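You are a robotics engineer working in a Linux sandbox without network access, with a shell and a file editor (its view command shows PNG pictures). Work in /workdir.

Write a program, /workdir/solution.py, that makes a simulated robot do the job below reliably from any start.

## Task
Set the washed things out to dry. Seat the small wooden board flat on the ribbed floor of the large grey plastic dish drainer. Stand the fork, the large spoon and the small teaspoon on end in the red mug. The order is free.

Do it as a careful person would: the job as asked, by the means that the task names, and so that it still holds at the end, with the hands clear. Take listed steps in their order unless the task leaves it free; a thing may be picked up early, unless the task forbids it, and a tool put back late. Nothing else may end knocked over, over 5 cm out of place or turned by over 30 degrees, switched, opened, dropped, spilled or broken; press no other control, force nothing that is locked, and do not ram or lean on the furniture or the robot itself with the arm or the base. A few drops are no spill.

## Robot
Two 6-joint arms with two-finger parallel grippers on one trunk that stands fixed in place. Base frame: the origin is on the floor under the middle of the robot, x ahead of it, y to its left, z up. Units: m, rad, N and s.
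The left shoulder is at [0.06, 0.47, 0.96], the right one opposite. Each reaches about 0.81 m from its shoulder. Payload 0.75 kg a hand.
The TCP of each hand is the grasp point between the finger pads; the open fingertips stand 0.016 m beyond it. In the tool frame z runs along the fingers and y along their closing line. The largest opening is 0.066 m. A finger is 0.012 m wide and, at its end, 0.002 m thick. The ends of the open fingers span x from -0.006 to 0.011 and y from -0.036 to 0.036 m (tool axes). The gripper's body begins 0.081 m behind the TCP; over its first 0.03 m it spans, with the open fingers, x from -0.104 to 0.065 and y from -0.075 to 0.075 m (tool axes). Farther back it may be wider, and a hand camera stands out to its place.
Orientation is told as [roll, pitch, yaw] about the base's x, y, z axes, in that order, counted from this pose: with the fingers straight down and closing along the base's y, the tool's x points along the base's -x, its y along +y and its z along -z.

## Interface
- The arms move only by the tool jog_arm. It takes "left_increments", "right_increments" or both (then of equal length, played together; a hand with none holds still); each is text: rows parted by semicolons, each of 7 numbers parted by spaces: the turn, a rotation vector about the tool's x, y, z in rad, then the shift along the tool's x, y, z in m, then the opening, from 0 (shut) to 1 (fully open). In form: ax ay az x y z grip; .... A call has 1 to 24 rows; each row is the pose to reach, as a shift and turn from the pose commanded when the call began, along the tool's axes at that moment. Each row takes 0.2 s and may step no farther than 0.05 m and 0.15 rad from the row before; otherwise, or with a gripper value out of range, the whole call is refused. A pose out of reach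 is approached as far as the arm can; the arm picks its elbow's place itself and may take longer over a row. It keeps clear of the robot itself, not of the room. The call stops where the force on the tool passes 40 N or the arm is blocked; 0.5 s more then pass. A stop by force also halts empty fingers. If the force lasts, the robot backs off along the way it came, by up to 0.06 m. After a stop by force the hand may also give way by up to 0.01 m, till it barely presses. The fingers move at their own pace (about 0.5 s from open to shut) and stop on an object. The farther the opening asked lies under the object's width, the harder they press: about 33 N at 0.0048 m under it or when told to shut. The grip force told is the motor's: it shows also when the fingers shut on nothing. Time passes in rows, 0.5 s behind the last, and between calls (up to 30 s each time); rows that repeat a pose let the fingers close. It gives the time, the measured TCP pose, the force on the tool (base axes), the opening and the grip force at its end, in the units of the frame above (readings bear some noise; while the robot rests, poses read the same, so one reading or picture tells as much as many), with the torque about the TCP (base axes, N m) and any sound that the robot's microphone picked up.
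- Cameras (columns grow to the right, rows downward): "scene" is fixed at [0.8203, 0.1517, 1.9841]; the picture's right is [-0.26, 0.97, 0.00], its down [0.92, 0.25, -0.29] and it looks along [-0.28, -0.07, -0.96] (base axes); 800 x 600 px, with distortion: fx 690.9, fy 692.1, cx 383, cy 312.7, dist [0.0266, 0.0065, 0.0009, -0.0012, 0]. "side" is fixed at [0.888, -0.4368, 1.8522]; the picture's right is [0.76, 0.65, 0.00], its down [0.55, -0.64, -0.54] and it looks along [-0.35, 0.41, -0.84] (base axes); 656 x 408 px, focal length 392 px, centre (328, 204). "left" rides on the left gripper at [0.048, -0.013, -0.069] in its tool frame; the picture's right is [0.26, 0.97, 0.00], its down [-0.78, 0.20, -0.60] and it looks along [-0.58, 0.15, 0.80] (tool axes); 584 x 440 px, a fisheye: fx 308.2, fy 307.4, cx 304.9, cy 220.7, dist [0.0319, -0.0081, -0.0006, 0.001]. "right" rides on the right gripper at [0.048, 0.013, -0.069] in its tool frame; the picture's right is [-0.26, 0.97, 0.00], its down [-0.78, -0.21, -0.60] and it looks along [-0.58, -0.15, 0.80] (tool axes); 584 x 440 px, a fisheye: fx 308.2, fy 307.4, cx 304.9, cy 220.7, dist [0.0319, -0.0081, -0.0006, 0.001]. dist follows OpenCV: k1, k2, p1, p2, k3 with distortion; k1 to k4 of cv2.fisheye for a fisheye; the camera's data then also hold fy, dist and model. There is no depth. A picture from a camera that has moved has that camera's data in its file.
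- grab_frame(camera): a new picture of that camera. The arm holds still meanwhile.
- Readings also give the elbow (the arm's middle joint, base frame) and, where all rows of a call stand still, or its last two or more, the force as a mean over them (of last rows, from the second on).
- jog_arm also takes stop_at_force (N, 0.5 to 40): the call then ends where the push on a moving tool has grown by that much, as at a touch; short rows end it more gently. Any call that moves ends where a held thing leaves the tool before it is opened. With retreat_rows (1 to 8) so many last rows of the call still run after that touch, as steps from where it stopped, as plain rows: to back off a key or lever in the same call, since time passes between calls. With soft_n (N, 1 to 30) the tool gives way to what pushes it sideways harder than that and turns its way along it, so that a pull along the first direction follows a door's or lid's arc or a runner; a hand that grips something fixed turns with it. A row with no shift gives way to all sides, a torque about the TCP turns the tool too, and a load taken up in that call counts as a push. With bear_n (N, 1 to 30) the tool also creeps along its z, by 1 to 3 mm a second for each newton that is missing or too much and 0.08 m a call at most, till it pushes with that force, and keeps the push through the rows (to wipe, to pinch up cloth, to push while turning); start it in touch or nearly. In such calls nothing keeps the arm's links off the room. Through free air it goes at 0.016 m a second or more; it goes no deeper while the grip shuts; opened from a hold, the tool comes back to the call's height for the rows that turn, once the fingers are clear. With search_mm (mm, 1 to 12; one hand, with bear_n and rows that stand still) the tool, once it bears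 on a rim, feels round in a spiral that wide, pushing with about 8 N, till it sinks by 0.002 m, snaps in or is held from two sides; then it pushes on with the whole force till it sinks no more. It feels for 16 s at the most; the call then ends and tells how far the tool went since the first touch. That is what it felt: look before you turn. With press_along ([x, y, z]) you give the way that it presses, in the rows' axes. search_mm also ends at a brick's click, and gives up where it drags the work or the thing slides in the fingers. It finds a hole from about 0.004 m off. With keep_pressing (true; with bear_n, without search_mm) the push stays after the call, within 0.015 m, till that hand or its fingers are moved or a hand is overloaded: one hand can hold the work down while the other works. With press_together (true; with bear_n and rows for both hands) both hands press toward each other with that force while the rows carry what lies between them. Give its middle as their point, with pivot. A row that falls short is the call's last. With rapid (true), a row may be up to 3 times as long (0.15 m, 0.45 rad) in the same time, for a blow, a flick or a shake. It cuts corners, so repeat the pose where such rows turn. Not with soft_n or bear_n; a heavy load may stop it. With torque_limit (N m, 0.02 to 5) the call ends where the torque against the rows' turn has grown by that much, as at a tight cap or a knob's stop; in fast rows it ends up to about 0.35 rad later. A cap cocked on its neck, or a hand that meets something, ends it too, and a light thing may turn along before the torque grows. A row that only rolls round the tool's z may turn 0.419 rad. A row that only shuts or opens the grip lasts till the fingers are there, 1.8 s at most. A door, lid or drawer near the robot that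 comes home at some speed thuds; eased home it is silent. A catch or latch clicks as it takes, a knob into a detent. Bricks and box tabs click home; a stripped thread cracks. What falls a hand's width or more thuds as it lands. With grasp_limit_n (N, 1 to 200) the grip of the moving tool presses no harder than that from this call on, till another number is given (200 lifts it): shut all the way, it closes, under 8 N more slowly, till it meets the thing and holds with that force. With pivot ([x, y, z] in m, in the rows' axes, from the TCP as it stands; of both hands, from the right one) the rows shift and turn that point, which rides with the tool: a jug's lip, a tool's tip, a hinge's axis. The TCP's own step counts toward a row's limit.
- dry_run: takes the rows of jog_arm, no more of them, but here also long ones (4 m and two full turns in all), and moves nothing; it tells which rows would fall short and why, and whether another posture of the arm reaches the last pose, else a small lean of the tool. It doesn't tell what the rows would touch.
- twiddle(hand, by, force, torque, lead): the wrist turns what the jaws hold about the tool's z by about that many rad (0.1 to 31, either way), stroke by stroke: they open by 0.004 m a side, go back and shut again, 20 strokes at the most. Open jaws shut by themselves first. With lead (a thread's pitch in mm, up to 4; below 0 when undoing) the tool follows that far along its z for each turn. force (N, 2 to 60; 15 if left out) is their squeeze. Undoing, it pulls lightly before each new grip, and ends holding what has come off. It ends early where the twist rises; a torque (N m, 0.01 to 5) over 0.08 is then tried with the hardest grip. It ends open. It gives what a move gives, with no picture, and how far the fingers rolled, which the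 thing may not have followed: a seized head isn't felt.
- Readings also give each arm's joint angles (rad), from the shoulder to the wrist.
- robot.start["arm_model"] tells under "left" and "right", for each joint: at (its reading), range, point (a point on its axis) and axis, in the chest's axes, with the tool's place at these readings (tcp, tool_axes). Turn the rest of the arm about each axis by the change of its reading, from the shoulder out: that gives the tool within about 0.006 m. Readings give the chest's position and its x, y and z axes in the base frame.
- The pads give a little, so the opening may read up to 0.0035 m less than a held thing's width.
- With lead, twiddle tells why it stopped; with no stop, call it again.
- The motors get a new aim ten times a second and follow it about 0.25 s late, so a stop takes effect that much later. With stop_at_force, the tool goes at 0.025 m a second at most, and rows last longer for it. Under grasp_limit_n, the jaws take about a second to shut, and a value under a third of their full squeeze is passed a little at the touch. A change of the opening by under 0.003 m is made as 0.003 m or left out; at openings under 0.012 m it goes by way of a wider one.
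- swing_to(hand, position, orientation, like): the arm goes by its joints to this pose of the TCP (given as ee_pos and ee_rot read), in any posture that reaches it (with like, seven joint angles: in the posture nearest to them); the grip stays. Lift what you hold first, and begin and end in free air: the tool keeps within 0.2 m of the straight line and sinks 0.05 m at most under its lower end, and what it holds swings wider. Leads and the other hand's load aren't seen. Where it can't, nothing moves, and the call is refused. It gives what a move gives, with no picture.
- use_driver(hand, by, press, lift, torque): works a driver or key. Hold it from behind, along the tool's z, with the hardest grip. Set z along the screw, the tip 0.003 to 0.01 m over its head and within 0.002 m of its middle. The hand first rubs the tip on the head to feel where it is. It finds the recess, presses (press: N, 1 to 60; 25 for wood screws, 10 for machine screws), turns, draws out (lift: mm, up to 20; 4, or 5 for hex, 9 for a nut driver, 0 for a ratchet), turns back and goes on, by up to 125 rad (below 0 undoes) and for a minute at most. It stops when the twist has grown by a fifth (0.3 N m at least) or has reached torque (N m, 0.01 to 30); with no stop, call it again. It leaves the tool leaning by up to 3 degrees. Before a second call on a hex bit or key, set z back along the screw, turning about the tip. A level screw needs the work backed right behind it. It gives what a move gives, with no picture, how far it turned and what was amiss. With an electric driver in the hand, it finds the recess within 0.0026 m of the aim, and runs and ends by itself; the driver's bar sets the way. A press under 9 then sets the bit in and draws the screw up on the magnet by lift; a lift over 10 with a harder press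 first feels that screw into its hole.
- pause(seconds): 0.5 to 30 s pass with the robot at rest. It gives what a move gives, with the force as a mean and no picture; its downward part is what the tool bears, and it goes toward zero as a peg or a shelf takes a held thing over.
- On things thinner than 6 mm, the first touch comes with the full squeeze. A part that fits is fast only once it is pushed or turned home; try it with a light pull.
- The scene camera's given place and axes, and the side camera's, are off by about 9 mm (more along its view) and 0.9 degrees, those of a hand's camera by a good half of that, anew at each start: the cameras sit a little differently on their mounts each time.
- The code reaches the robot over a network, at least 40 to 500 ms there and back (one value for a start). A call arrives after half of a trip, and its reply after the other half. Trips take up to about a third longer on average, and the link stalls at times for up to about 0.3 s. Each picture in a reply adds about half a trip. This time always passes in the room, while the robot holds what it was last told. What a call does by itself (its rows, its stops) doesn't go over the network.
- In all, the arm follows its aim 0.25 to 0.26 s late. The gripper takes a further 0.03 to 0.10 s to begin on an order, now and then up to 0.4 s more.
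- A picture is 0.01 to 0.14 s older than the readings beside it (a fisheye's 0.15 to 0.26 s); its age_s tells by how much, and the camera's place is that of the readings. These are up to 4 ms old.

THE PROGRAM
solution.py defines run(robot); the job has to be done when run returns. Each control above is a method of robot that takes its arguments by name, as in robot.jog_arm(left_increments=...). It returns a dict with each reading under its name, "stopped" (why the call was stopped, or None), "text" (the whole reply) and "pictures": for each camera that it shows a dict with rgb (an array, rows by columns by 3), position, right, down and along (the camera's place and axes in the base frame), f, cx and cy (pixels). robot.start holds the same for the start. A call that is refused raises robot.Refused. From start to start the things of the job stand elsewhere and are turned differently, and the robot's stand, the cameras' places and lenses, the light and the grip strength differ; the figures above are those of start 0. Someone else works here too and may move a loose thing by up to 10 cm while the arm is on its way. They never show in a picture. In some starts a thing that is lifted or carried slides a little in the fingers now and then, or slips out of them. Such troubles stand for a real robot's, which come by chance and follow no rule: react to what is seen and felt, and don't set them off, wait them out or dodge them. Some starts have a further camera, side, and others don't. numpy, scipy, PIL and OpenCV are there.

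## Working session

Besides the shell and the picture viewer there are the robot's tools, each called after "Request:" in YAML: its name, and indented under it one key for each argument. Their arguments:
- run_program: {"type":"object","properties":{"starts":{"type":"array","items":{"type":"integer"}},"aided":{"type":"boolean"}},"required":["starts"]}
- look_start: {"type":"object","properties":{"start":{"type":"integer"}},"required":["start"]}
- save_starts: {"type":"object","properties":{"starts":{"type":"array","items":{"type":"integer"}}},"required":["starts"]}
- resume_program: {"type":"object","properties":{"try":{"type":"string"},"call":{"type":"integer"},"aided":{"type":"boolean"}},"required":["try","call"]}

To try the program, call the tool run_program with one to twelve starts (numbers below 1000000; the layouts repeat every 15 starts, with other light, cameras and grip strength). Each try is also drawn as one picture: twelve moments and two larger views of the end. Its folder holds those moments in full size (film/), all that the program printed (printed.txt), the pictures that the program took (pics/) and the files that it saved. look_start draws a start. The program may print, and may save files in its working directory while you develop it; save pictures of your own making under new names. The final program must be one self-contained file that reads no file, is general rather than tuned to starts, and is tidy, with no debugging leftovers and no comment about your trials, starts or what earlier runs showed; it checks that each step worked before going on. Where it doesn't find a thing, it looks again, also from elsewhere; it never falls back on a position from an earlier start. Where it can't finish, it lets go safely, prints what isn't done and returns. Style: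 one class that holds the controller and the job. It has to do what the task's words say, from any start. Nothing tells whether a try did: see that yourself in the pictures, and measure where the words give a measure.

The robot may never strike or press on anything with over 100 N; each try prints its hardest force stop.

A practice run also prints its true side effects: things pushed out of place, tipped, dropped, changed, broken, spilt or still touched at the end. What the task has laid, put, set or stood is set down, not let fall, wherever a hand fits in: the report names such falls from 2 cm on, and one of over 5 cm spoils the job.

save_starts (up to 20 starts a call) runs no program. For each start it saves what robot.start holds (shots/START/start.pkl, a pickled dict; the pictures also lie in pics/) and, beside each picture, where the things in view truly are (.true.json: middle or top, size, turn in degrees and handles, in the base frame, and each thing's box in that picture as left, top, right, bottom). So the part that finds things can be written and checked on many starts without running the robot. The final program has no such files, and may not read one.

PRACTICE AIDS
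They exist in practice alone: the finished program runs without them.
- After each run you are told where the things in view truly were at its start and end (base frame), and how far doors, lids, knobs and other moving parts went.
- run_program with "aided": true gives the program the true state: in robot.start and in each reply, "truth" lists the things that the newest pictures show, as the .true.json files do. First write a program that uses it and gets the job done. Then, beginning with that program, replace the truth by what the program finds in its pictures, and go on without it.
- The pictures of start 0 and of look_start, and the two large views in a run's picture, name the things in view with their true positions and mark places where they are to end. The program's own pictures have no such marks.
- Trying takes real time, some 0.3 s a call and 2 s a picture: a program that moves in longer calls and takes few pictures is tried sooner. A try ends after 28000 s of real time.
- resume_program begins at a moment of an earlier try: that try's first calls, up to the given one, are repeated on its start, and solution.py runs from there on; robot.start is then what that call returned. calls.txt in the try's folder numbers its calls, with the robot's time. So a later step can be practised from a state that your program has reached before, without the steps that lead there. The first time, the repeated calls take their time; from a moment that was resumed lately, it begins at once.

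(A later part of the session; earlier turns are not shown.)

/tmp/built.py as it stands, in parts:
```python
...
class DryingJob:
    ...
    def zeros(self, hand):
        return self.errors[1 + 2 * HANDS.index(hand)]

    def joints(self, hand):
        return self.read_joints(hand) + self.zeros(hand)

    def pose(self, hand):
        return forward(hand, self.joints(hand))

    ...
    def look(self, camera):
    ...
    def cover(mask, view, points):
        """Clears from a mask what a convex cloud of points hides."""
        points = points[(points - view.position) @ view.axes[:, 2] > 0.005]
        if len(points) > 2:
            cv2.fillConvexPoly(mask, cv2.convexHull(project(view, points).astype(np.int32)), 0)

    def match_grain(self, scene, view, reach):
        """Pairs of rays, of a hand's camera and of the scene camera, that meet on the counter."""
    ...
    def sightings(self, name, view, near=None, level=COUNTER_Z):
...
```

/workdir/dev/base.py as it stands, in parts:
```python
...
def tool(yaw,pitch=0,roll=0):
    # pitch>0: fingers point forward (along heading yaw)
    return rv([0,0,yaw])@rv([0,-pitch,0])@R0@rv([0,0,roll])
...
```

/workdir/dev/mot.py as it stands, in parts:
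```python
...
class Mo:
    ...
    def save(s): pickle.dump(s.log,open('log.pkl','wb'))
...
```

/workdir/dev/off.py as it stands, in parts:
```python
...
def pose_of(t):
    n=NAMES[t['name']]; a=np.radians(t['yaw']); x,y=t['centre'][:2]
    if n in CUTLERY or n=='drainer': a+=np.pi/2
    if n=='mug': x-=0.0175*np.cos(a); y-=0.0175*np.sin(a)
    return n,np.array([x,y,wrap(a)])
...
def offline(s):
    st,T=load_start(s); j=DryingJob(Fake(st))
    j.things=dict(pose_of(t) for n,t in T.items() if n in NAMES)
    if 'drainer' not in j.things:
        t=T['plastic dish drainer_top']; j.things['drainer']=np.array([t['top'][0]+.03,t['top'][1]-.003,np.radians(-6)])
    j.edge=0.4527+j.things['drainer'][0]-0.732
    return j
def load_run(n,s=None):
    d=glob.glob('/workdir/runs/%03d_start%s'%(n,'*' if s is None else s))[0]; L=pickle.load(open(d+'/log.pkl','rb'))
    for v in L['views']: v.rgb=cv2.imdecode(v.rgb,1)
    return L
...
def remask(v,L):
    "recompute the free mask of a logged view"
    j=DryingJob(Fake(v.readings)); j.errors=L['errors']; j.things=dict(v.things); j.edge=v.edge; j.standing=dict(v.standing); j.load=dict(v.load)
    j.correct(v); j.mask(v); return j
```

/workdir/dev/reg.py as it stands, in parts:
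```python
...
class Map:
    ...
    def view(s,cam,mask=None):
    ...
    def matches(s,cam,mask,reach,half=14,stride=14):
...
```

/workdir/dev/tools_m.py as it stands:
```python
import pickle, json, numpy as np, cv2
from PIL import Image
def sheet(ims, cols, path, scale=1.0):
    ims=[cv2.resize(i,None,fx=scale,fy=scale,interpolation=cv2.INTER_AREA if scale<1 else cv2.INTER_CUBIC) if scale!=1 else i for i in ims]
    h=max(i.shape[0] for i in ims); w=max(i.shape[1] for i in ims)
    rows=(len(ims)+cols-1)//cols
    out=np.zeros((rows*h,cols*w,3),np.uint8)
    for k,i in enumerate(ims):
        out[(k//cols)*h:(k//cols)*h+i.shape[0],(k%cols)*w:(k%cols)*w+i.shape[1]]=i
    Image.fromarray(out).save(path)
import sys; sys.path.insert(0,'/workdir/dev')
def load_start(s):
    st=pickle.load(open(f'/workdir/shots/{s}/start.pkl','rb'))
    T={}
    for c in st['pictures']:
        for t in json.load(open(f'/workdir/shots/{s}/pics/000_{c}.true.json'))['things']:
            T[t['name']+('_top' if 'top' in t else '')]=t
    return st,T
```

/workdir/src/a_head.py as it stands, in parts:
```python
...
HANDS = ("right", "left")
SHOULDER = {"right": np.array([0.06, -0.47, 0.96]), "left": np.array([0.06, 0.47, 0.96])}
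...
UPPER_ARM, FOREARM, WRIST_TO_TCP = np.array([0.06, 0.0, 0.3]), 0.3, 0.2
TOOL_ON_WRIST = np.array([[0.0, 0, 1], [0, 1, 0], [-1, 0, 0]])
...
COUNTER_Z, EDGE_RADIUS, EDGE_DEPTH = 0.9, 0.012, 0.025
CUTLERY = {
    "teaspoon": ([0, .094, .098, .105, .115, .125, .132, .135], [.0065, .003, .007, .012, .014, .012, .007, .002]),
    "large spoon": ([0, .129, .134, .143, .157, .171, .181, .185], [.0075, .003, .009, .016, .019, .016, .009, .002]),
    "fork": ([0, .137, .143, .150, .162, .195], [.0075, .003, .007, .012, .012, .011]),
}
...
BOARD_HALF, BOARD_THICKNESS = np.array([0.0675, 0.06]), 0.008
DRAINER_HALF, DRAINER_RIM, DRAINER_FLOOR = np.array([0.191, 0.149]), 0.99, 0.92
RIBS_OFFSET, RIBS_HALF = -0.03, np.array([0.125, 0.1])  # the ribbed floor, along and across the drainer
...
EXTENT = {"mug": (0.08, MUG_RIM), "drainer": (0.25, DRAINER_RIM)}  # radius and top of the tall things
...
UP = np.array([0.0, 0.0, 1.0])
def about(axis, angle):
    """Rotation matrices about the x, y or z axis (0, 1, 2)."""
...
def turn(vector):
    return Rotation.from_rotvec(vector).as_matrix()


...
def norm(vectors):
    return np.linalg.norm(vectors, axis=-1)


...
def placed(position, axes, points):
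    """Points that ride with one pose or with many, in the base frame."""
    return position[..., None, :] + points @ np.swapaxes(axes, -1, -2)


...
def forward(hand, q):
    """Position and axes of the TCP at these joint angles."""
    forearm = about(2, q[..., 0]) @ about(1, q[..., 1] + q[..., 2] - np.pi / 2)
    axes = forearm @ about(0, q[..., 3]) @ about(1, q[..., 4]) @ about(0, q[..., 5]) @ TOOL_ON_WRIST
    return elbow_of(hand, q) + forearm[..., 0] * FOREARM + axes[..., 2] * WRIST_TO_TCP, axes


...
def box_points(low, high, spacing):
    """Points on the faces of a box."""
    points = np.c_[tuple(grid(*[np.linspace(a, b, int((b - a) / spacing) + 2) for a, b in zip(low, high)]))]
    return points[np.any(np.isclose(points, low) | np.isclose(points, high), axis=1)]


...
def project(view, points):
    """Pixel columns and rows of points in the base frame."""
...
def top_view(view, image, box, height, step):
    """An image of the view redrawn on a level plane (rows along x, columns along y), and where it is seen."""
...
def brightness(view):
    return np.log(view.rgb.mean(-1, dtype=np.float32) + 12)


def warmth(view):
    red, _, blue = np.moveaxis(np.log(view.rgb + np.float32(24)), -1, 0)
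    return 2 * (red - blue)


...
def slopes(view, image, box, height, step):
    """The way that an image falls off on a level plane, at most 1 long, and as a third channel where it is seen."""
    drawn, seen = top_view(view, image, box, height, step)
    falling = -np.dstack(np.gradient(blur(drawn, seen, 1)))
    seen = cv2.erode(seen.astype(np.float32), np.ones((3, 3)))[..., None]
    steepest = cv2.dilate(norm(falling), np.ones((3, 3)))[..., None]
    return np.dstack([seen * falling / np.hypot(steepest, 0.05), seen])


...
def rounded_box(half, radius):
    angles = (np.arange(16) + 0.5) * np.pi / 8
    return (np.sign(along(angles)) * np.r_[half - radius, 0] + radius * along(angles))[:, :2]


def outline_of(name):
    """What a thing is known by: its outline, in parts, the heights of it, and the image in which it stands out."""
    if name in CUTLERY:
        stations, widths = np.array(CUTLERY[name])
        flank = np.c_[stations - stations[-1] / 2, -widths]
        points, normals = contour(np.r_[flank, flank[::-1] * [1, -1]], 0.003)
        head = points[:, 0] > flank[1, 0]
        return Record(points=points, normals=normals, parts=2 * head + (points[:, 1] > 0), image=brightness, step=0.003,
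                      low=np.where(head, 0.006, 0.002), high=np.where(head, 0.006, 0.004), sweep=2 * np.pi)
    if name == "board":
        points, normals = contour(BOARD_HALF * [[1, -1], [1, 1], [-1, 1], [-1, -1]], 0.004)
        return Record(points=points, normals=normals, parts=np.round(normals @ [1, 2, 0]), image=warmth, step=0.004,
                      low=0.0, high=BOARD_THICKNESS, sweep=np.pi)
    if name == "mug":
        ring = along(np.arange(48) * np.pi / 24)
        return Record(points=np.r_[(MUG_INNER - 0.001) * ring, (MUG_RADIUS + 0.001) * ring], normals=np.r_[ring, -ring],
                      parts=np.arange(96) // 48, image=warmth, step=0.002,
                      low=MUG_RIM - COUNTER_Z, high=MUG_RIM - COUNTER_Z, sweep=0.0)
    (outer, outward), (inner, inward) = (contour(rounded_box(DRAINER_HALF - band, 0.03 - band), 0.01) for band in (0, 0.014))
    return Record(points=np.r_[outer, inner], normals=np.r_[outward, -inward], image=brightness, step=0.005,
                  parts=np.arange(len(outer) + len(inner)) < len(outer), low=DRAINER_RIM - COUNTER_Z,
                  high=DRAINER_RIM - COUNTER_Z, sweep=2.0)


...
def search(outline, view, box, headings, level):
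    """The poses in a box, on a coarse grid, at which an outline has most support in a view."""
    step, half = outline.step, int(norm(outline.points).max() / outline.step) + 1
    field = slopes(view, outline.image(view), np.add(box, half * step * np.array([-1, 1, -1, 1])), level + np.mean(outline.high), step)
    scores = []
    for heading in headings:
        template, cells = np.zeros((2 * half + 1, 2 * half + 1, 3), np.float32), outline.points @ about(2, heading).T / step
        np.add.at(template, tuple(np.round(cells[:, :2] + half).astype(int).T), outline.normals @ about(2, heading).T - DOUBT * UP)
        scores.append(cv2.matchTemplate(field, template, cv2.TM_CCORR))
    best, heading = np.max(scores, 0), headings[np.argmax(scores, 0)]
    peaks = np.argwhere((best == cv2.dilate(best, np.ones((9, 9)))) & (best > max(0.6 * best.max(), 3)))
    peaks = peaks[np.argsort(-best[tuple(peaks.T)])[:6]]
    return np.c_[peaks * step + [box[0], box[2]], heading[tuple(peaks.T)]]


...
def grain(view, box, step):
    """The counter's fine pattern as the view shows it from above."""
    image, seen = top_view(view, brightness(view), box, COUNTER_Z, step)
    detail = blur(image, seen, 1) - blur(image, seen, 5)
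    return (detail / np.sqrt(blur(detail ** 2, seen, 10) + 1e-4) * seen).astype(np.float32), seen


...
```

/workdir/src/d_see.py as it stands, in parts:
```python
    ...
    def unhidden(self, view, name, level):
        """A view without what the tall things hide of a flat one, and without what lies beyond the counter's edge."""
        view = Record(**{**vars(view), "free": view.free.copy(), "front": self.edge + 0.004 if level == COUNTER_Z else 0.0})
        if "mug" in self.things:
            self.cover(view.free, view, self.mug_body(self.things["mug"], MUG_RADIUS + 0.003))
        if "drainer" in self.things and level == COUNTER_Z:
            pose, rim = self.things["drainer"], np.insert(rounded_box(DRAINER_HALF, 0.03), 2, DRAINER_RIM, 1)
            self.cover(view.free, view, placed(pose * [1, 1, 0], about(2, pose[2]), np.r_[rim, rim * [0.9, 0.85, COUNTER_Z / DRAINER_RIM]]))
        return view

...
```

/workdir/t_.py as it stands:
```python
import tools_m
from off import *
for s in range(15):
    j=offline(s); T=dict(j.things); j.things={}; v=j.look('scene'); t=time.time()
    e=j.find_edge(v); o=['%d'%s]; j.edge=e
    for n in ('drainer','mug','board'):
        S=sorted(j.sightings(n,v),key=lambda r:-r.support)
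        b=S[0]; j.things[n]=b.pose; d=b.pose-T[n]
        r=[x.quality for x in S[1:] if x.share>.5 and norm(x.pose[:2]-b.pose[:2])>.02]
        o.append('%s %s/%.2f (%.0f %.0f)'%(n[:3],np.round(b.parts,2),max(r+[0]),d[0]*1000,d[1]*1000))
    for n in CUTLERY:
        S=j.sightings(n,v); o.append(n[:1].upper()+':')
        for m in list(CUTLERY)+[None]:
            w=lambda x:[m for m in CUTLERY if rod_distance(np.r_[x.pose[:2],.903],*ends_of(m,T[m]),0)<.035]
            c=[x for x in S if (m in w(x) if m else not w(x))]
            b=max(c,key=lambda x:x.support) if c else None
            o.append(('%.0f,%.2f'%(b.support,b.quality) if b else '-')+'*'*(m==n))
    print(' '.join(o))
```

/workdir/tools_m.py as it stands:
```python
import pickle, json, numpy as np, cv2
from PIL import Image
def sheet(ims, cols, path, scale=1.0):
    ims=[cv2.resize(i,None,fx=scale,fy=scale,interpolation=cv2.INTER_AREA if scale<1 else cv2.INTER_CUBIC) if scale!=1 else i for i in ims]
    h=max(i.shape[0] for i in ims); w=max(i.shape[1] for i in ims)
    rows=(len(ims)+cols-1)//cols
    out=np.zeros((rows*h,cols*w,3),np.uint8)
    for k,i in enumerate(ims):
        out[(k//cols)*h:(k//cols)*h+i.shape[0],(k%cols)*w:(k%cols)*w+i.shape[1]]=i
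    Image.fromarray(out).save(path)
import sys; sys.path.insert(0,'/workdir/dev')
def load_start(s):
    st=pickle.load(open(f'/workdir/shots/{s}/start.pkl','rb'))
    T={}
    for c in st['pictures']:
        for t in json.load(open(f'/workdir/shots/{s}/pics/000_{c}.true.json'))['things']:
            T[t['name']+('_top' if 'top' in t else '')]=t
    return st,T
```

```bash
cd /workdir; python - <<'E'
s=open('/workdir/src/a_head.py').read()
s=s.replace('''    return np.log(view.rgb.mean(-1, dtype=np.float32) + 12)''','''    return view.rgb.mean(-1, dtype=np.float32)''')
s=s.replace('''    red, _, blue = np.moveaxis(np.log(view.rgb + np.float32(24)), -1, 0)
    return 2 * (red - blue)''','''    return 2 * (view.rgb[..., 0].astype(np.float32) - view.rgb[..., 2])''')
s=s.replace("np.hypot(steepest, 0.05)","np.hypot(steepest, 5)")
s=s.replace("top_view(view, brightness(view), box, COUNTER_Z, step)\n    detail","top_view(view, np.log(brightness(view) + 12), box, COUNTER_Z, step)\n    detail")
s=s.replace("[:6]]","[:12]]").replace("0.6 * best.max()","0.45 * best.max()")
open('/workdir/src/a_head.py','w').write(s)
s=open('/workdir/src/d_see.py').read()
s=s.replace('''        if "drainer" in self.things and level''','''        if "board" in self.things and name != "board":
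            self.cover(view.free, view, placed(np.r_[self.things["board"][:2], COUNTER_Z], about(2, self.things["board"][2]),
                                               box_points(np.r_[-BOARD_HALF - 0.003, 0], np.r_[BOARD_HALF + 0.003, BOARD_THICKNESS], 1)))
        if "drainer" in self.things and level''')
open('/workdir/src/d_see.py','w').write(s)
E
python t_.py
```

```text
0 dra [0.62 0.31]/0.00 (-7 -17) mug [0.75 0.83]/0.00 (-3 -20) boa [0.95 0.96 0.95]/0.00 (-3 -16) T: 42,0.76* 38,0.48 43,0.75 29,0.34 L: 20,0.42 68,0.65* 58,0.65 36,0.29 F: 29,0.49 53,0.51 61,0.62* 40,0.30
1 dra [0.49 0.23]/0.24 (-1 22) mug [0.53 0.57]/0.00 (5 11) boa [0.9  0.93 0.92 0.92]/0.00 (4 12) T: -* 33,0.55 41,0.53 22,0.40 L: - 58,0.75* 50,0.42 34,0.37 F: - 37,0.46 56,0.58* 27,0.28
2 dra [0.52 0.55]/0.00 (-14 2) mug [0.88 0.73]/0.00 (-10 3) boa [0.95 0.92 0.93 0.95]/0.72 (-10 2) T: 47,0.74* 41,0.55 43,0.61 30,0.50 L: - 74,0.76* 48,0.43 39,0.53 F: - 43,0.37 66,0.58* 47,0.37
3 dra [0.62 0.24]/0.00 (-7 7) mug [0.66 0.52]/0.00 (-1 10) boa [0.94 0.95 0.95 0.95]/0.00 (-1 12) T: 55,0.83* 40,0.51 44,0.62 30,0.37 L: - 70,0.79* 51,0.45 36,0.34 F: - 51,0.55 75,0.72* 47,0.39
4 dra [0.58 0.29]/0.00 (-2 0) mug [0.8  0.67]/0.00 (0 8) boa [0.94 0.91 0.92 0.93]/0.00 (2 9) T: 53,0.78* 47,0.60 48,0.70 28,0.35 L: 31,0.35 66,0.46* 50,0.42 36,0.36 F: 37,0.52 56,0.51 68,0.78* 45,0.38
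5 dra [0.49 0.37]/0.47 (12 62) mug [0.87 0.84]/0.00 (9 0) boa [0.95 0.88 0.88 0.95]/0.00 (10 1) T: 51,0.81* 42,0.54 46,0.63 30,0.39 L: 34,0.42 67,0.54* 44,0.35 31,0.35 F: - 54,0.52 74,0.69* 42,0.36
6 dra [0.54 0.17]/0.28 (11 21) mug [0.8  0.65]/0.00 (17 9) boa [0.86 0.94 0.93 0.79]/0.00 (20 11) T: 49,0.68* 33,0.56 43,0.61 26,0.71 L: 30,0.32 58,0.72* 54,0.50 35,0.70 F: - 39,0.50 73,0.75* 37,0.67
7 dra [0.77 0.71]/0.00 (-14 -16) mug [0.85 0.83]/0.00 (-18 -8) boa [0.92 0.94 0.94 0.91]/0.00 (-13 -8) T: 49,0.78* 39,0.47 41,0.81 - L: 35,0.42 61,0.76* 56,0.79 - F: 30,0.39 44,0.52 61,0.90* 16,0.50
8 dra [0.65 0.29]/0.42 (21 -13) mug [0.82 0.74]/0.00 (22 -11) boa [0.77 0.95 0.94 0.86]/0.00 (26 -9) T: 50,0.79* 29,0.53 43,0.63 26,0.34 L: 31,0.57 50,0.65* 32,0.34 35,0.29 F: 31,0.55 37,0.48 53,0.71* 39,0.20
9 dra [0.68 0.25]/0.38 (9 3) mug [0.85 0.69]/0.00 (15 10) boa [0.9  0.95 0.92]/0.34 (15 8) T: 25,0.54* 32,0.55 46,0.64 28,0.37 L: 25,0.30 54,0.55* 47,0.41 37,0.37 F: 26,0.32 44,0.55 75,0.78* 46,0.41
10 dra [0.62 0.17]/0.00 (-4 -5) mug [0.78 0.69]/0.00 (1 -4) boa [0.9  0.92 0.92 0.94]/0.00 (1 -3) T: 54,0.81* 32,0.52 46,0.86 28,0.37 L: 29,0.32 48,0.57* 54,0.55 38,0.36 F: 28,0.36 41,0.52 64,0.87* 47,0.41
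11 dra [0.62 0.25]/0.21 (-16 2) mug [0.85 0.77]/0.00 (-7 3) boa [0.92 0.89 0.94 0.89]/0.00 (-8 5) T: 51,0.80* 44,0.56 41,0.59 31,0.39 L: 29,0.50 78,0.78* 52,0.47 41,0.38 F: 42,0.63 50,0.49 70,0.73* 47,0.36
12 dra [0.58 0.45]/0.00 (1 5) mug [0.78 0.73]/0.00 (8 5) boa [0.91 0.94 0.94 0.86]/0.00 (8 3) T: 38,0.72* 33,0.36 41,0.62 27,0.70 L: 36,0.64 57,0.72* 52,0.43 37,0.72 F: - 37,0.47 58,0.48* 38,0.72
13 dra [0.42 0.32]/0.31 (-10 -4) mug [0.87 0.86]/0.00 (-0 1) boa [0.94 0.95 0.96]/0.42 (-2 2) T: 48,0.77* 33,0.37 40,0.54 30,0.35 L: - 74,0.77* 52,0.44 39,0.36 F: - 46,0.46 67,0.65* 47,0.59
14 dra [0.6  0.59]/0.35 (-8 -13) mug [0.87 0.72]/0.00 (-8 -10) boa [0.93 0.95 0.92]/0.00 (-7 -12) T: 55,0.81* 45,0.67 45,0.63 29,0.35 L: 28,0.30 65,0.73* 38,0.42 32,0.35 F: 30,0.45 57,0.40 58,0.71* 46,0.41
```

```bash
cd /workdir; cat dev/truecam.py; cat >> dev/off.py <<'E'
def true_view(j,v,T):
    "refit the scene camera so that things are seen where the truth says"
    j.things=dict(T); j.edge=0.4527+0.05*round((T['drainer'][0]-.732)/.05) if 'drainer' in T else j.edge
    for it in range(2):
        P=[];Q=[]
        for n in ('mug','board',*CUTLERY):
            if n not in T: continue
            S=[x for x in j.sightings(n,v,T[n]) if x.share>.6 and x.quality>.5]
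            if not S: continue
            b=max(S,key=lambda x:x.support); z=.992 if n=='mug' else .905
            o=np.array([[0,0,0.]]*2) if n=='mug' else np.array([[-.06,0,0],[.06,0,0]])
            P+=list(placed(np.r_[T[n][:2],z],about(2,T[n][2]),o)); Q+=list(project(v,placed(np.r_[b.pose[:2],z],about(2,b.pose[2]),o)))
        P=np.array(P);Q=np.array(Q,float)
        def res(e):
            w=Record(**vars(v)); w.position=v.told[0]+e[:3]; w.axes=turn(e[3:])@v.told[1]
            x,y,z=((P-w.position)@w.axes).T; a,b=x/z,y/z; k=v.dist; sq=a*a+b*b; sc=1+k[0]*sq+k[1]*sq*sq
            px=np.c_[a*sc+2*k[2]*a*b+k[3]*(sq+2*a*a),b*sc+2*k[3]*a*b+k[2]*(sq+2*b*b)]*v.focal+v.centre
            return np.r_[(px-Q).ravel()/.6,e/np.array([.009]*3+[.012]*3)]
        r=least_squares(res,np.zeros(6),loss='soft_l1'); e=r.x
        v.position=v.told[0]+e[:3]; v.axes=turn(e[3:])@v.told[1]
    return e,np.sqrt(np.mean(r.fun[:-6]**2))*.6
E
cat > t_.py <<'E'
import tools_m
from off import *
acc={}
def crop(v,pose,z,half,step):
    a,b=np.meshgrid(np.arange(-half[0],half[0],step),np.arange(-half[1],half[1],step),indexing='ij')
    P=placed(np.r_[pose[:2],z],about(2,pose[2]),np.stack([a,b,0*a],-1).reshape(-1,3)).reshape(a.shape+(3,))
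    px=project(v,P); w=cv2.remap(v.free,px,None,cv2.INTER_NEAREST)*(P[...,0]>.46)
    return np.dstack([cv2.remap(v.rgb,px,None,cv2.INTER_CUBIC)*w[...,None].astype(float),w])
for s in range(15):
    j=offline(s); T=dict(j.things); v=j.look('scene'); e,r=true_view(j,v,T); print(s,e[:3]*1000,e[3:]*57.3,'%.2f'%r)
    for n in CUTLERY: acc[n]=acc.get(n,0)+crop(v,T[n],.905,(.11,.03),.0004)
    acc['d']=acc.get('d',0)+crop(v,T['drainer'],.99,(.22,.18),.0008)
ims=[]
for n,a in acc.items():
    im=(a[...,:3]/np.maximum(a[...,3:],1)).astype(np.uint8).copy(); o=outline_of(n if n!='d' else 'drainer')
    half,step=((.11,.03),.0004) if n!='d' else ((.22,.18),.0008)
    for p in o.points: cv2.circle(im,(int(round((p[1]+half[1])/step)),int(round((p[0]+half[0])/step))),1,(0,255,0),-1)
    ims.append(im)
Image.fromarray(cv2.resize(np.hstack([i[:550] for i in ims]),None,fx=1.6,fy=1.6)).save('/tmp/a.png')
E
python t_.py
```

```text
from tools_m import *
from cam import *
from scipy.optimize import least_squares
import itertools,copy
def corners(t):
    a=np.radians(t['yaw']); R=np.array([[np.cos(a),-np.sin(a),0],[np.sin(a),np.cos(a),0],[0,0,1]])
    return np.array(list(itertools.product([-1,1],repeat=3)))*np.array(t['size'])/2@R.T+t['centre']
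def true_cam(pic,things):
    c=Cam(pic); H,W=c.rgb.shape[:2]
    ts=[t for t in things if 'box' in t and 'size' in t and len(t['size'])==3 and t.get('tilt',0)==0]
    def mk(x):
        d=copy.copy(c); d.p=c.p+x[:3]; d.R=Rot.from_rotvec(x[3:]).as_matrix()@c.R; return d
    def f(x):
        d=mk(x); r=[]
        for t in ts:
            uv=d.proj(corners(t)); b=np.r_[uv.min(0),uv.max(0)]; B=np.array(t['box'])
            ok=(B>2)&(B<np.array([W,H,W,H])-2)
            r+=list((b-B)[ok])
        return np.r_[r,x[:3]/0.02,x[3:]/0.03]
    r=least_squares(f,np.zeros(6),loss='soft_l1',f_scale=0.5)
    return mk(r.x),r
0 [ -2.801   0.512 -12.151] [ 0.7   -0.125 -0.133] 0.20
1 [-2.67  -4.567 -9.779] [-0.494 -0.206 -0.231] 0.30
2 [-2.509  5.292  4.171] [-0.352 -0.589  0.218] 0.23
3 [ -3.679  -6.35  -11.364] [-0.123 -0.065 -0.195] 0.22
4 [3.965 0.981 2.493] [-0.427  0.214  0.295] 0.19
5 [-5.162  0.356 -3.017] [0.015 0.279 0.188] 0.13
6 [-3.502 -0.651 -8.375] [-0.641  0.686 -0.018] 0.45
7 [5.093 3.918 1.39 ] [ 0.366 -0.222  0.973] 0.39
8 [-15.922   4.746  -9.891] [0.355 0.591 0.345] 0.61
9 [-2.529 -4.367  5.241] [-0.322  0.672 -0.204] 0.12
10 [-2.183 -1.366 -8.688] [ 0.22   0.026 -0.16 ] 0.50
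11 [ 1.     0.536 -8.049] [-0.344 -0.238 -0.184] 0.29
12 [-5.592  2.919 -1.411] [-0.337  0.165  0.061] 0.42
13 [ 0.207  9.165 -3.441] [-0.439 -0.148 -0.444] 0.30
14 [ 2.313  7.683 10.757] [ 0.329 -0.303  0.471] 0.22
```

View /tmp/a.png

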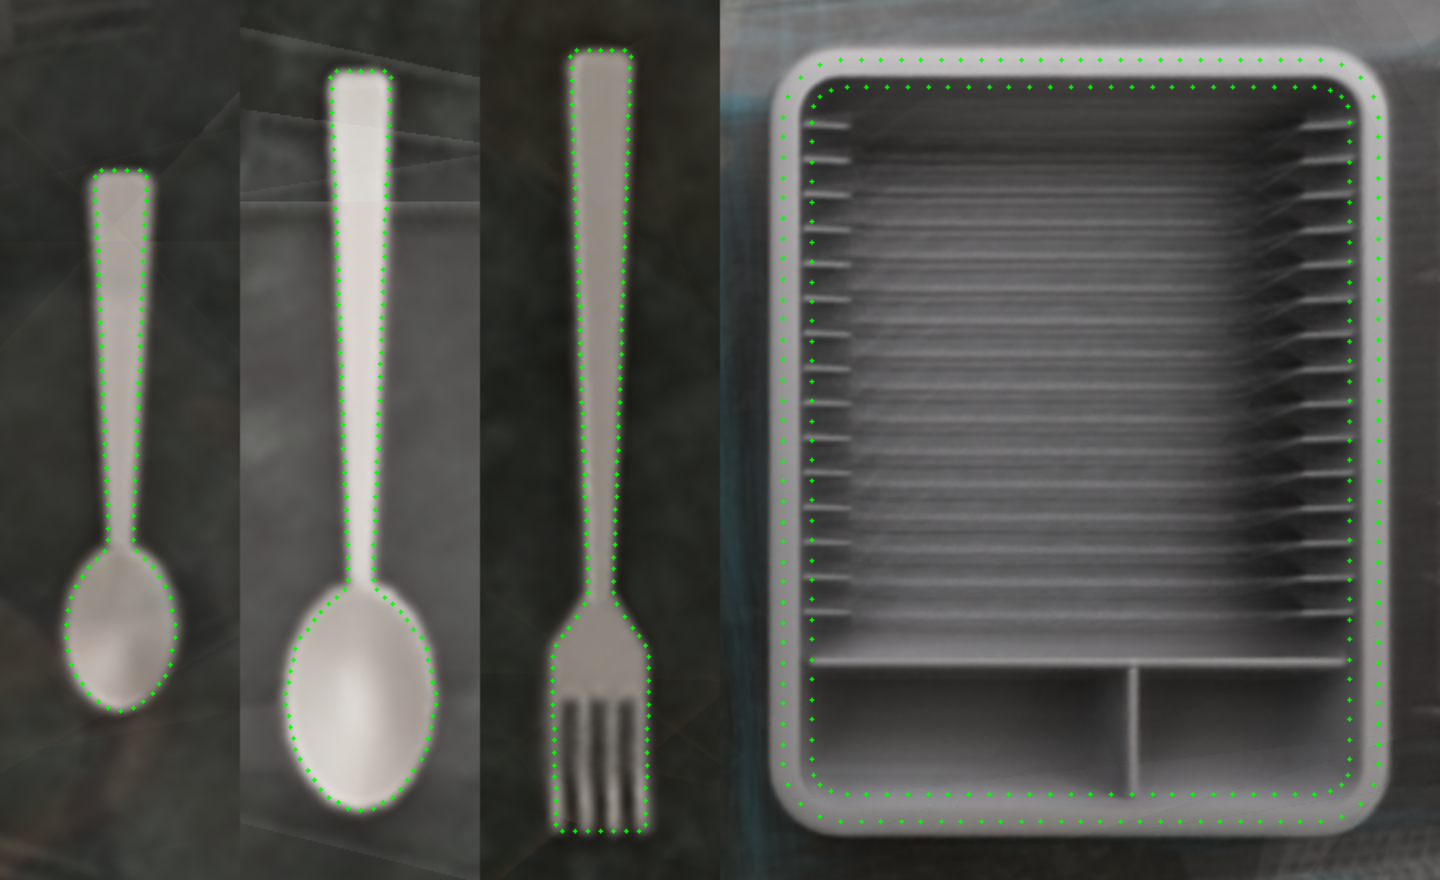

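```bash
cd /workdir; python - <<'E'
s=open('/workdir/src/a_head.py').read()
s=s.replace("np.array([0.191, 0.149]), 0.99","np.array([0.197, 0.155]), 0.99")
s=s.replace("rounded_box(DRAINER_HALF - band, 0.03 - band), 0.01) for band in (0, 0.014)","rounded_box(DRAINER_HALF - band, 0.034 - band), 0.01) for band in (0, 0.015)")
s=s.replace("[.0065, .003, .007, .012, .014, .012, .007, .002]","[.0075, .0033, .008, .012, .014, .012, .007, .002]")
s=s.replace("[.0075, .003, .009, .016, .019, .016, .009, .002]","[.008, .0033, .011, .0165, .019, .016, .009, .002]")
s=s.replace("[.0075, .003, .007, .012, .012, .011]","[.008, .0033, .008, .012, .012, .0115]")
open('/workdir/src/a_head.py','w').write(s)
s=open('/workdir/dev/off.py').read()
s=s.replace("for n in ('mug','board',*CUTLERY):\n            if n not in T","for n in ('drainer','mug','board',*CUTLERY):\n            if n not in T")
s=s.replace("z=.992 if n=='mug' else .905","z=.991 if n in EXTENT else .905").replace("x.share>.6 and x.quality>.5","x.share>.6 and x.quality>.45")
open('/workdir/dev/off.py','w').write(s)
E
cat > t_.py <<'E'
import tools_m
from off import *
out={}
for r,s in [(18,0),(21,16),(21,17),(21,18),(21,20),(21,29)]:
    L=load_run(r,s); V=[v for v in L['views'] if v.tag.startswith('calib')]
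    for v in V: j=remask(v,L)
    sc=V[0]; M=[j.match_grain(sc,v,6) for v in V[1:]]
    T=dict(pose_of(t) for t in sc.truth.values()); w=Record(**vars(sc)); w.position,w.axes=w.told
    w=[v for v in L['views'] if v.tag.startswith('survey')][0]; j=remask(w,L); T=dict(pose_of(t) for t in w.truth.values())
    e,res=true_view(j,w,T); print(s,'true',e[:3]*1000,e[3:]*57.3,'%.2f'%res,' fitted',L['errors'][0,:3]*1000,L['errors'][0,3:]*57.3,[0 if m is None else len(m[1]) for m in M])
    for v in V: v.rgb=v.free=None
    out[s]=(sc,[m for m in M if m],e,L['errors'],T)
pickle.dump(out,open('dev/matches.pkl','wb'))
E
python t_.py
```

```text
0 true [ -7.391   2.471 -12.65 ] [ 0.611 -0.327 -0.012] 0.23  fitted [ -5.234   2.302 -16.012] [0.827 0.058 0.286] [50, 50, 50, 50, 50, 50, 50, 50, 50, 50, 50, 50, 50, 50]
16 true [ 4.173 -5.687 -4.228] [ 0.207 -0.523 -0.17 ] 0.22  fitted [7.843 0.914 1.181] [ 0.062 -0.178  0.417] [50, 50, 50, 50, 50, 50, 50, 50, 50, 50, 50, 50, 50, 50]
17 true [-1.756  2.213  5.924] [-0.036  0.005  0.378] 0.24  fitted [  5.675 -14.94   19.763] [ 0.54   0.395 -0.245] [50, 50, 50, 50, 50, 50, 50, 50, 50, 50, 50, 50, 50, 50]
18 true [-8.239 -2.79  -8.146] [-0.414  0.125 -0.584] 0.28  fitted [-10.217   6.925  -5.151] [-0.937  0.173 -0.792] [50, 50, 50, 50, 50, 50, 50, 50, 50, 50, 50, 50, 50, 50]
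20 true [-4.576 -6.924 -3.165] [-0.202 -0.747  0.073] 0.19  fitted [-11.846  -6.34  -10.856] [ 0.079 -0.584  0.169] [50, 50, 50, 50, 50, 50, 50, 50, 50, 50, 47, 30, 50, 50]
29 true [-7.526 -0.006  2.382] [ 0.885 -0.001 -0.706] 0.49  fitted [13.568  4.995  5.397] [ 0.702  0.138 -1.813] [50, 50, 50, 50, 50, 50, 50, 50, 50, 50, 50, 50, 50, 50]
```

```bash
cd /workdir; cat > dev/fit3.py <<'E'
import tools_m
from off import *
D=pickle.load(open('dev/matches.pkl','rb'))
def frames(hand,q):
    R0=about(2,q[0]); R1=R0@about(1,q[1]); E=SHOULDER[hand]+R1@UPPER_ARM; R2=R0@about(1,q[1]+q[2]-np.pi/2); W=E+R2[:,0]*FOREARM
    R3=R2@about(0,q[3]); R4=R3@about(1,q[4]); R5=R4@about(0,q[5])
    return [(SHOULDER[hand],UP),(SHOULDER[hand],R0[:,1]),(E,R0[:,1]),(W,R2[:,0]),(W,R3[:,1]),(W,R4[:,0])],E,W,R5@TOOL_ON_WRIST
def torques(hand,q):
    F,E,W,A=frames(hand,q); S=SHOULDER[hand]
    m=[(1,.8,S+.7*(E-S)),(2,.75,E+.55*(W-E)),(5,.95,W+A@[-.005,0,.085])]
    return np.array([sum(np.cross(p-o,[0,0,-9.8*w])@a for k,w,p in m if k>=i) for i,(o,a) in enumerate(F)])
def landing(c,rays):
    rays=rays@c[1].T; return c[0][:2]+rays[:,:2]*(COUNTER_Z-c[0][2])/rays[:,2:]
SP=dict(zero=[.03,.01,.01,.04,.04,.04],mount=[.006]*3+[.008]*3,sag=[1e-9,.004,.006,.02,.02,1e-9],gain=[.01]*6,base=[.004]*3+[.006]*3,link=[.003]*3,play=[.01]*6,sin=[.01]*12)
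def cam(v,P):
    h=v.camera; q=v.joints; dq=P['zero']+P.get('sag',0)*v.tau+P.get('gain',0)*(q-[0,.4,1.2,0,1,0])+P.get('play',0)*np.tanh(v.tau/.05)*[0,0,0,1,1,1]
    if 'sin' in P: dq=dq+P['sin'][:6]*np.sin(q)+P['sin'][6:]*np.cos(q)
    read,ra=v.fk; tcp,tool=forward(h,q+dq)
    if 'link' in P:
        F,E,W,A=frames(h,q+dq); tcp=tcp+P['link'][0]*(E-SHOULDER[h])/.3+P['link'][1]*(W-E)/.3
    if 'base' in P: R=turn(P['base'][3:]); tcp=SHOULDER[h]+R@(tcp-SHOULDER[h])+P['base'][:3]; tool=R@tool
    return tcp+tool@((v.told[0]-read)@ra+P['mount'][:3]),tool@turn(P['mount'][3:])@ra.T@v.told[1]
def fit(s,keys,fix=False,sig=.003):
    sc,M,e,_,T=D[s]
    for v,_,_ in M: v.tau=torques(v.camera,v.joints); v.fk=forward(v.camera,v.joints)
    def un(x):
        o={};i=6
        for h in HANDS:
            o[h]={}
            for k in keys: n=len(SP[k]); o[h][k]=x[i:i+n]*SP[k]; i+=n
        return (e if fix else x[:6]*([.009]*3+[.012]*3)),o
    def f(x):
        se,P=un(x); c=(sc.told[0]+se[:3],turn(se[3:])@sc.told[1])
        return np.r_[np.concatenate([landing(cam(v,P[v.camera]),a)-landing(c,b) for v,a,b in M]).ravel()/sig,x]
    n=6+2*sum(len(SP[k]) for k in keys); r=least_squares(f,np.zeros(n),loss='soft_l1',max_nfev=15); se,P=un(r.x)
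    pts=np.array([[.5,-.45,.9],[.55,-.2,.9],[.5,.05,.9],[.7,.3,.9]]); tc=(sc.told[0]+e[:3],turn(e[3:])@sc.told[1])
    err=landing((sc.told[0]+se[:3],turn(se[3:])@sc.told[1]),(pts-tc[0])@tc[1])-pts[:,:2]
    return np.sqrt(np.mean(r.fun[:-n]**2))*sig*1000,np.sqrt(np.mean(norm(err)**2))*1000,P
if __name__=='__main__':
  for extra in ([],['sag'],['gain'],['base'],['link'],['play'],['sin'],['sag','play'],['sag','sin']):
    print(extra,' '.join('%.2f/%.1f'%fit(s,['zero','mount']+extra)[:2] for s in D),flush=True)
E
PYTHONPATH=$PYTHONPATH:/workdir python dev/fit3.py
```

```text
[] 0.63/4.5 0.66/5.7 1.56/8.4 1.41/3.8 1.86/8.4 1.40/9.5
['sag'] 0.58/4.0 0.58/5.3 1.15/9.5 1.23/3.1 1.56/8.0 1.17/9.0
['gain'] 0.55/4.8 0.56/5.2 1.12/6.7 1.20/4.3 1.30/6.3 1.25/8.5
['base'] 0.55/4.1 0.58/4.9 1.31/7.7 1.20/6.3 1.60/8.2 1.23/5.8
['link'] 0.58/6.9 0.64/4.0 1.43/8.0 1.30/10.6 1.79/9.4 1.31/11.4
['play'] 0.60/4.2 0.59/5.9 1.26/8.9 1.36/3.0 1.66/8.6 1.32/8.2
['sin'] 0.50/4.1 0.53/4.9 0.73/9.1 0.79/5.3 1.15/6.5 0.77/11.7
['sag', 'play'] 0.55/4.1 0.57/5.4 1.01/7.9 1.13/3.3 1.08/5.5 1.11/8.4
['sag', 'sin'] 0.49/4.5 0.51/4.0 0.71/10.2 0.77/5.3 1.09/5.6 0.76/12.1
```

```bash
cd /workdir; cat > t_.py <<'E'
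import tools_m
from fit3 import *
for s in D:
    sc,M,e,_,T=D[s]; r,g,P=fit(s,['zero','mount'],fix=True)
    c=(sc.told[0]+e[:3],turn(e[3:])@sc.told[1]); print(s,'fixed scene: rms %.2f'%r)
    for v,a,b in M:
        read,ra=v.fk; cm=cam(v,P[v.camera])
        def f(x): return (landing((cm[0]+x[:3],turn(x[3:])@cm[1]),a)-landing(c,b)).ravel()*1000
        q=least_squares(f,np.zeros(6),loss='soft_l1')
        if s in (16,17,20): print('  ',v.camera[0],'creep',(((v.told[0]-read)@ra-[.048,.013*(1 if v.camera=='right' else -1),-.069])*1000).round(1),'d',(q.x[:3]*1000).round(1),(q.x[3:]*57.3).round(1),'%.2f'%np.sqrt(np.mean(q.fun**2)),v.joints.round(1))
L=load_run(21,17); print(L['log'][5][2].keys(), [ (L['log'][k][0],L['log'][k][2].get('t')) for k in range(3,10)])
E
python t_.py; cat runs/021_start17/calls.txt | head -12 | cut -c1-150; cat runs/021_start16/calls.txt | head -8 | cut -c1-150; ls runs/021_start17/pics | head -5; cat runs/021_start17/pics/005_right.json
```

```text
0 fixed scene: rms 0.91
16 fixed scene: rms 1.22
   r creep [-1.3 -0.7 -0. ] d [-3.6  1.8 -1.3] [-0.  -0.3 -0.1] 0.52 [ 0.8  0.3  1.3 -0.5  1.3  0.3]
   r creep [-0.1 -0.7 -0.9] d [-5.5  2.1 -1.1] [-0.4 -0.8 -0.2] 0.29 [-0.2  0.4  1.   0.4  1.8 -1.3]
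   r creep [ 0.4 -0.7 -0.3] d [-3.2  1.7 -0.4] [-0.5 -0.4 -0.2] 0.34 [-0.2 -0.2  2.   1.   0.7 -1.1]
   r creep [-0.3 -0.9  0.3] d [-2.3  2.2  0.4] [-0.  -0.2 -0.2] 0.30 [ 0.5 -0.   1.8 -1.   0.7  1.4]
   r creep [-0.7  0.  -0.8] d [-2.2  1.4  1.2] [-0.1 -0.  -0.1] 0.36 [ 0.8  0.2  1.6 -0.9  0.7  2.1]
   r creep [-0.7 -0.1 -0.5] d [-1.8  0.6 -0.1] [-0.2 -0.2 -0. ] 0.32 [0.3 0.5 1.  0.8 0.8 1.3]
   r creep [-0.8  0.  -1. ] d [-1.6 -0.8 -1.3] [ 0.3 -0.1  0.1] 0.64 [-0.1  0.4  1.   0.4  1.6  2.6]
   l creep [-0.7  0.6 -0. ] d [ 1.6 -0.2 -0.9] [ 0.  -0.  -0.1] 0.48 [-1.1  0.5  1.   0.5  1.2 -0.8]
   l creep [-1.3  0.4 -0.1] d [ 1.4 -0.1 -3.8] [-0.1 -0.2  0. ] 0.49 [-1.1 -0.2  1.9  1.   0.7  2.8]
   l creep [-0.5  0.5 -0. ] d [ 3.4 -0.   0.5] [ 0.   0.2 -0.3] 0.40 [-0.3  0.5  1.  -0.5  1.4  0.2]
   l creep [ 0.4  1.  -0.1] d [ 2.2  0.9 -0.7] [-0.1  0.1 -0.2] 0.38 [-0.9 -0.   1.8  1.   0.7 -0.6]
   l creep [-0.3  0.2 -0.6] d [ 2.6 -1.2  0.2] [ 0.1  0.2 -0.3] 0.39 [-0.3  0.3  1.3 -0.9  0.7  1.6]
   l creep [-0.2  0.3 -0.7] d [ 3.  -1.2  0.9] [ 0.1  0.2 -0.3] 0.50 [-0.4  0.3  1.3 -0.9  0.7  2.8]
   l creep [-0.2 -0.4 -0.3] d [ 5.4 -1.6  0.3] [ 0.1  0.2 -0.4] 0.67 [-0.3  0.4  0.9 -0.5  1.6  2.5]
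17 fixed scene: rms 2.15
   r creep [ 0.1 -0.8 -0.7] d [2.1 0.1 1.2] [ 0.   0.3 -0.4] 0.42 [ 0.8  0.3  1.3 -0.5  1.3  0.3]
   r creep [ 1.3 -0.8 -0.9] d [2.7 6.  2.6] [-0.5 -0.  -0.5] 0.40 [-0.2  0.4  1.   0.4  1.8 -1.3]
   r creep [ 0.3 -1.  -0.7] d [ 0.6  4.4 -0.2] [-0.5  0.1  0.1] 0.20 [-0.2 -0.2  1.9  1.1  0.7 -1.1]
   r creep [-0.6 -1.1 -0.8] d [ 1.3  0.8 -0.4] [-0.   0.   0.1] 0.17 [ 0.5 -0.   1.8 -1.   0.7  1.4]
   r creep [-1.3 -0.4 -0.9] d [ 1.9 -0.3  0.3] [-0.5  0.1 -0. ] 0.23 [ 0.8  0.2  1.6 -0.9  0.7  2.1]
   r creep [-1.5 -0.7 -0.8] d [1.5 3.8 0. ] [-0.5  0.2 -0.5] 0.36 [0.3 0.5 1.  0.8 0.8 1.3]
   r creep [-0.9  0.3 -1.4] d [7.  2.4 0.2] [-0.   0.9  0.1] 0.68 [-0.1  0.4  1.   0.5  1.6  2.6]
   l creep [-0.9  0.1 -0.6] d [ 0.4  4.4 -1.3] [-0.2 -0.1 -0.1] 0.69 [-1.1  0.5  1.   0.5  1.2 -0.8]
   l creep [-0.8  0.7 -0.7] d [-0.3  2.6 -2.4] [-0.3 -0.3 -0.3] 0.51 [-1.2 -0.2  1.9  1.1  0.7  2.8]
   l creep [-0.1  0.6 -0.7] d [-2.5  0.7 -1.3] [ 0.  -0.3  0.1] 0.49 [-0.4  0.5  0.9 -0.4  1.4  0.2]
   l creep [-0.1  0.4 -0.8] d [-0.9  2.4 -0.9] [-0.3 -0.  -0.3] 0.47 [-0.9 -0.   1.8  1.   0.7 -0.7]
   l creep [ 0.1  0.5 -0.1] d [-5.4 -1.8  0.2] [ 0.1 -0.3  0.5] 0.32 [-0.3  0.3  1.4 -0.8  0.7  1.6]
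   l creep [-0.4  0.8 -0.5] d [-2.9  2.8 -0.8] [-0.3  0.1  0.6] 0.46 [-0.4  0.3  1.4 -0.8  0.7  2.8]
   l creep [-0.4 -0.1 -0.9] d [-5.4  2.5 -2.3] [-0.3 -0.4  0.3] 0.72 [-0.3  0.4  0.9 -0.4  1.7  2.5]
18 fixed scene: rms 1.82
20 fixed scene: rms 2.44
   r creep [ 0.2 -1.1  0. ] d [4.5 0.1 2.9] [-0.1  0.6 -0.2] 0.53 [ 0.8  0.3  1.3 -0.5  1.3  0.3]
   r creep [ 0.4 -0.9 -1.3] d [ 5.4 -0.2  2.1] [0.2 0.6 0. ] 0.49 [-0.2  0.4  1.   0.4  1.8 -1.3]
   r creep [ 0.4 -1.  -1.1] d [ 3.6 -1.4  0. ] [0.4 0.4 0.4] 0.32 [-0.2 -0.2  1.9  1.   0.7 -1. ]
   r creep [-0.4 -1.  -1. ] d [ 2.2 -1.2  0.6] [0.1 0.2 0.1] 0.31 [ 0.5 -0.   1.8 -1.   0.7  1.4]
   r creep [-0.4 -0.3 -0.8] d [ 2.7 -1.1 -1.1] [-0.1  0.   0. ] 0.30 [ 0.8  0.2  1.6 -0.9  0.7  2.2]
   r creep [-0.9  0.1 -1.8] d [ 3.3  0.4 -0.8] [ 0.   0.2 -0.1] 0.55 [0.3 0.5 1.  0.8 0.8 1.3]
   r creep [-2.1  0.8 -0.9] d [-1.1  3.1  0.8] [-0.4 -0.6 -0.3] 0.90 [-0.1  0.4  1.   0.4  1.6  2.6]
   l creep [-0.5  0.4 -0.3] d [ 3.7 -4.8  3.3] [0.4 0.5 0.2] 0.81 [-1.1  0.5  1.   0.5  1.2 -0.8]
   l creep [-1.   0.9 -0.2] d [-1.7 -4.5 -1.3] [ 0.3 -0.3  0.4] 0.92 [-1.2 -0.2  2.   1.   0.7  2.8]
   l creep [-1.3  1.1 -0.6] d [ 4.8 -1.9  4.4] [0.4 0.6 0.3] 0.90 [-0.3  0.5  0.9 -0.5  1.4  0.3]
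   l creep [-0.1  0.6 -0.5] d [11.3 -8.5 -5.4] [ 0.1  1.  -0.1] 1.41 [-0.9 -0.   1.8  1.   0.7 -0.6]
   l creep [ 0.1  1.  -0.9] d [ 8.9 -0.9  5. ] [ 0.3  0.8 -0.8] 0.71 [-0.3  0.4  1.3 -0.9  0.7  1.7]
   l creep [ 0.1 -0.2 -0.6] d [ 2.3 -3.2 -2. ] [-0.1  0.4 -0.3] 0.65 [-0.4  0.4  1.3 -0.9  0.7  2.9]
   l creep [-0.   0.1 -0.6] d [ 4.6 -5.   1.2] [ 0.3  0.3 -0.2] 0.89 [-0.3  0.4  0.9 -0.4  1.7  2.6]
29 fixed scene: rms 2.32
dict_keys(['stopped', 'taken', 'truth']) [('grab_frame', None), ('swing_to', 6.1), ('grab_frame', None), ('swing_to', 9.0), ('grab_frame', None), ('swing_to', 12.0), ('grab_frame', None)]
1 1.8 s swing_to
2 4.1 s swing_to
3 4.2 s grab_frame
4 6.1 s swing_to
5 6.2 s grab_frame
6 9.0 s swing_to
7 9.1 s grab_frame
8 12.0 s swing_to
9 12.2 s grab_frame
10 15.9 s swing_to
11 17.1 s swing_to
12 17.2 s grab_frame
1 1.9 s swing_to
2 3.1 s swing_to
3 3.4 s grab_frame
4 5.4 s swing_to
5 5.6 s grab_frame
6 8.6 s swing_to
7 8.8 s grab_frame
8 11.8 s swing_to
000_left.json
000_left.png
000_right.json
000_right.png
000_scene.json
{"position": [0.395, -0.195, 1.0965], "right": [-0.1876, 0.952, -0.242], "down": [0.3547, 0.2953, 0.8872], "along": [0.916, 0.0806, -0.393], "f": 308.2, "cx": 304.9, "cy": 220.7, "fy": 307.4, "dist": [0.0319, -0.0081, -0.0006, 0.001], "model": "fisheye", "age_s": 0.26}
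```

```bash
cd /workdir; python - <<'E'
s=open('/workdir/dev/fit3.py').read()
s=s.replace("    return np.sqrt(np.mean(r.fun[:-n]**2))*sig*1000,","""    from scipy.optimize import approx_fprime
    J=approx_fprime(r.x,f,1e-5); F=r.fun; i=0; loo=[]
    for v,a,b in M:
        k=np.zeros(len(F),bool); k[i:i+2*len(a)]=1; i+=2*len(a)
        dx=np.linalg.lstsq(J[~k],-F[~k],rcond=None)[0]; loo.append(np.sqrt(np.mean((F[k]+J[k]@dx)**2))*sig*1000)
    return np.sqrt(np.mean(np.square(loo))),""")
s=s[:s.index("if __name__")]+'''if __name__=='__main__':
  for extra in ([],['sag'],['gain'],['base'],['sin'],['sag','play'],['sag','sin','play','base','link']):
   for sig in (.003,.008):
    R=np.array([fit(s,['zero','mount']+extra,sig=sig)[:2] for s in D])
    print(extra,sig,R[:,0].round(1),R[:,1].round(1),R.mean(0).round(2),flush=True)
'''
open('/workdir/dev/fit3.py','w').write(s)
E
PYTHONPATH=$PYTHONPATH:/workdir python dev/fit3.py
```

```text
[] 0.003 [1.  1.2 3.3 2.8 5.8 2.8] [4.5 5.7 8.4 3.8 8.4 9.5] [2.83 6.7 ]
[] 0.008 [1.  1.7 3.5 2.8 5.6 2.8] [4.  5.4 7.6 4.  8.  8.6] [2.9  6.27]
['sag'] 0.003 [1.1 1.2 3.  3.1 7.9 3.7] [4.  5.3 9.5 3.1 8.  9. ] [3.33 6.47]
['sag'] 0.008 [1.2 1.2 3.  2.8 7.6 3.3] [3.3 5.6 8.8 3.4 6.6 7.4] [3.18 5.83]
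['gain'] 0.003 [1.1 1.1 3.4 4.2 5.9 4.3] [4.8 5.2 6.7 4.3 6.3 8.5] [3.32 5.97]
['gain'] 0.008 [1.2 1.2 3.4 3.6 5.7 4. ] [3.3 4.9 5.5 4.3 5.7 6.3] [3.19 4.99]
['base'] 0.003 [0.9 1.3 3.7 3.  6.1 3. ] [4.1 4.9 7.7 6.3 8.2 5.8] [2.99 6.15]
['base'] 0.008 [1.  1.7 3.8 2.8 5.6 2.8] [3.5 4.9 7.9 5.8 7.2 5. ] [2.95 5.72]
['sin'] 0.003 [1.6 1.5 2.8 3.6 6.2 3.8] [ 4.1  4.9  9.1  5.3  6.5 11.7] [3.24 6.93]
['sin'] 0.008 [1.2 1.2 3.2 2.8 5.8 4.1] [3.  4.6 7.8 4.6 5.4 8.6] [3.05 5.67]
['sag', 'play'] 0.003 [1.2 1.3 3.  3.2 6.1 4.2] [4.1 5.4 7.9 3.3 5.5 8.4] [3.17 5.75]
['sag', 'play'] 0.008 [1.2 1.3 2.9 2.9 7.1 3.5] [3.4 5.6 8.3 3.5 5.7 7. ] [3.13 5.59]
['sag', 'sin', 'play', 'base', 'link'] 0.003 [1.8 1.6 2.9 4.1 6.5 4.1] [3.9 3.7 8.  5.4 3.8 8.4] [3.5  5.53]
['sag', 'sin', 'play', 'base', 'link'] 0.008 [1.5 1.3 3.  3.1 5.9 4. ] [2.6 3.5 8.6 6.2 2.4 4.7] [3.12 4.65]
```

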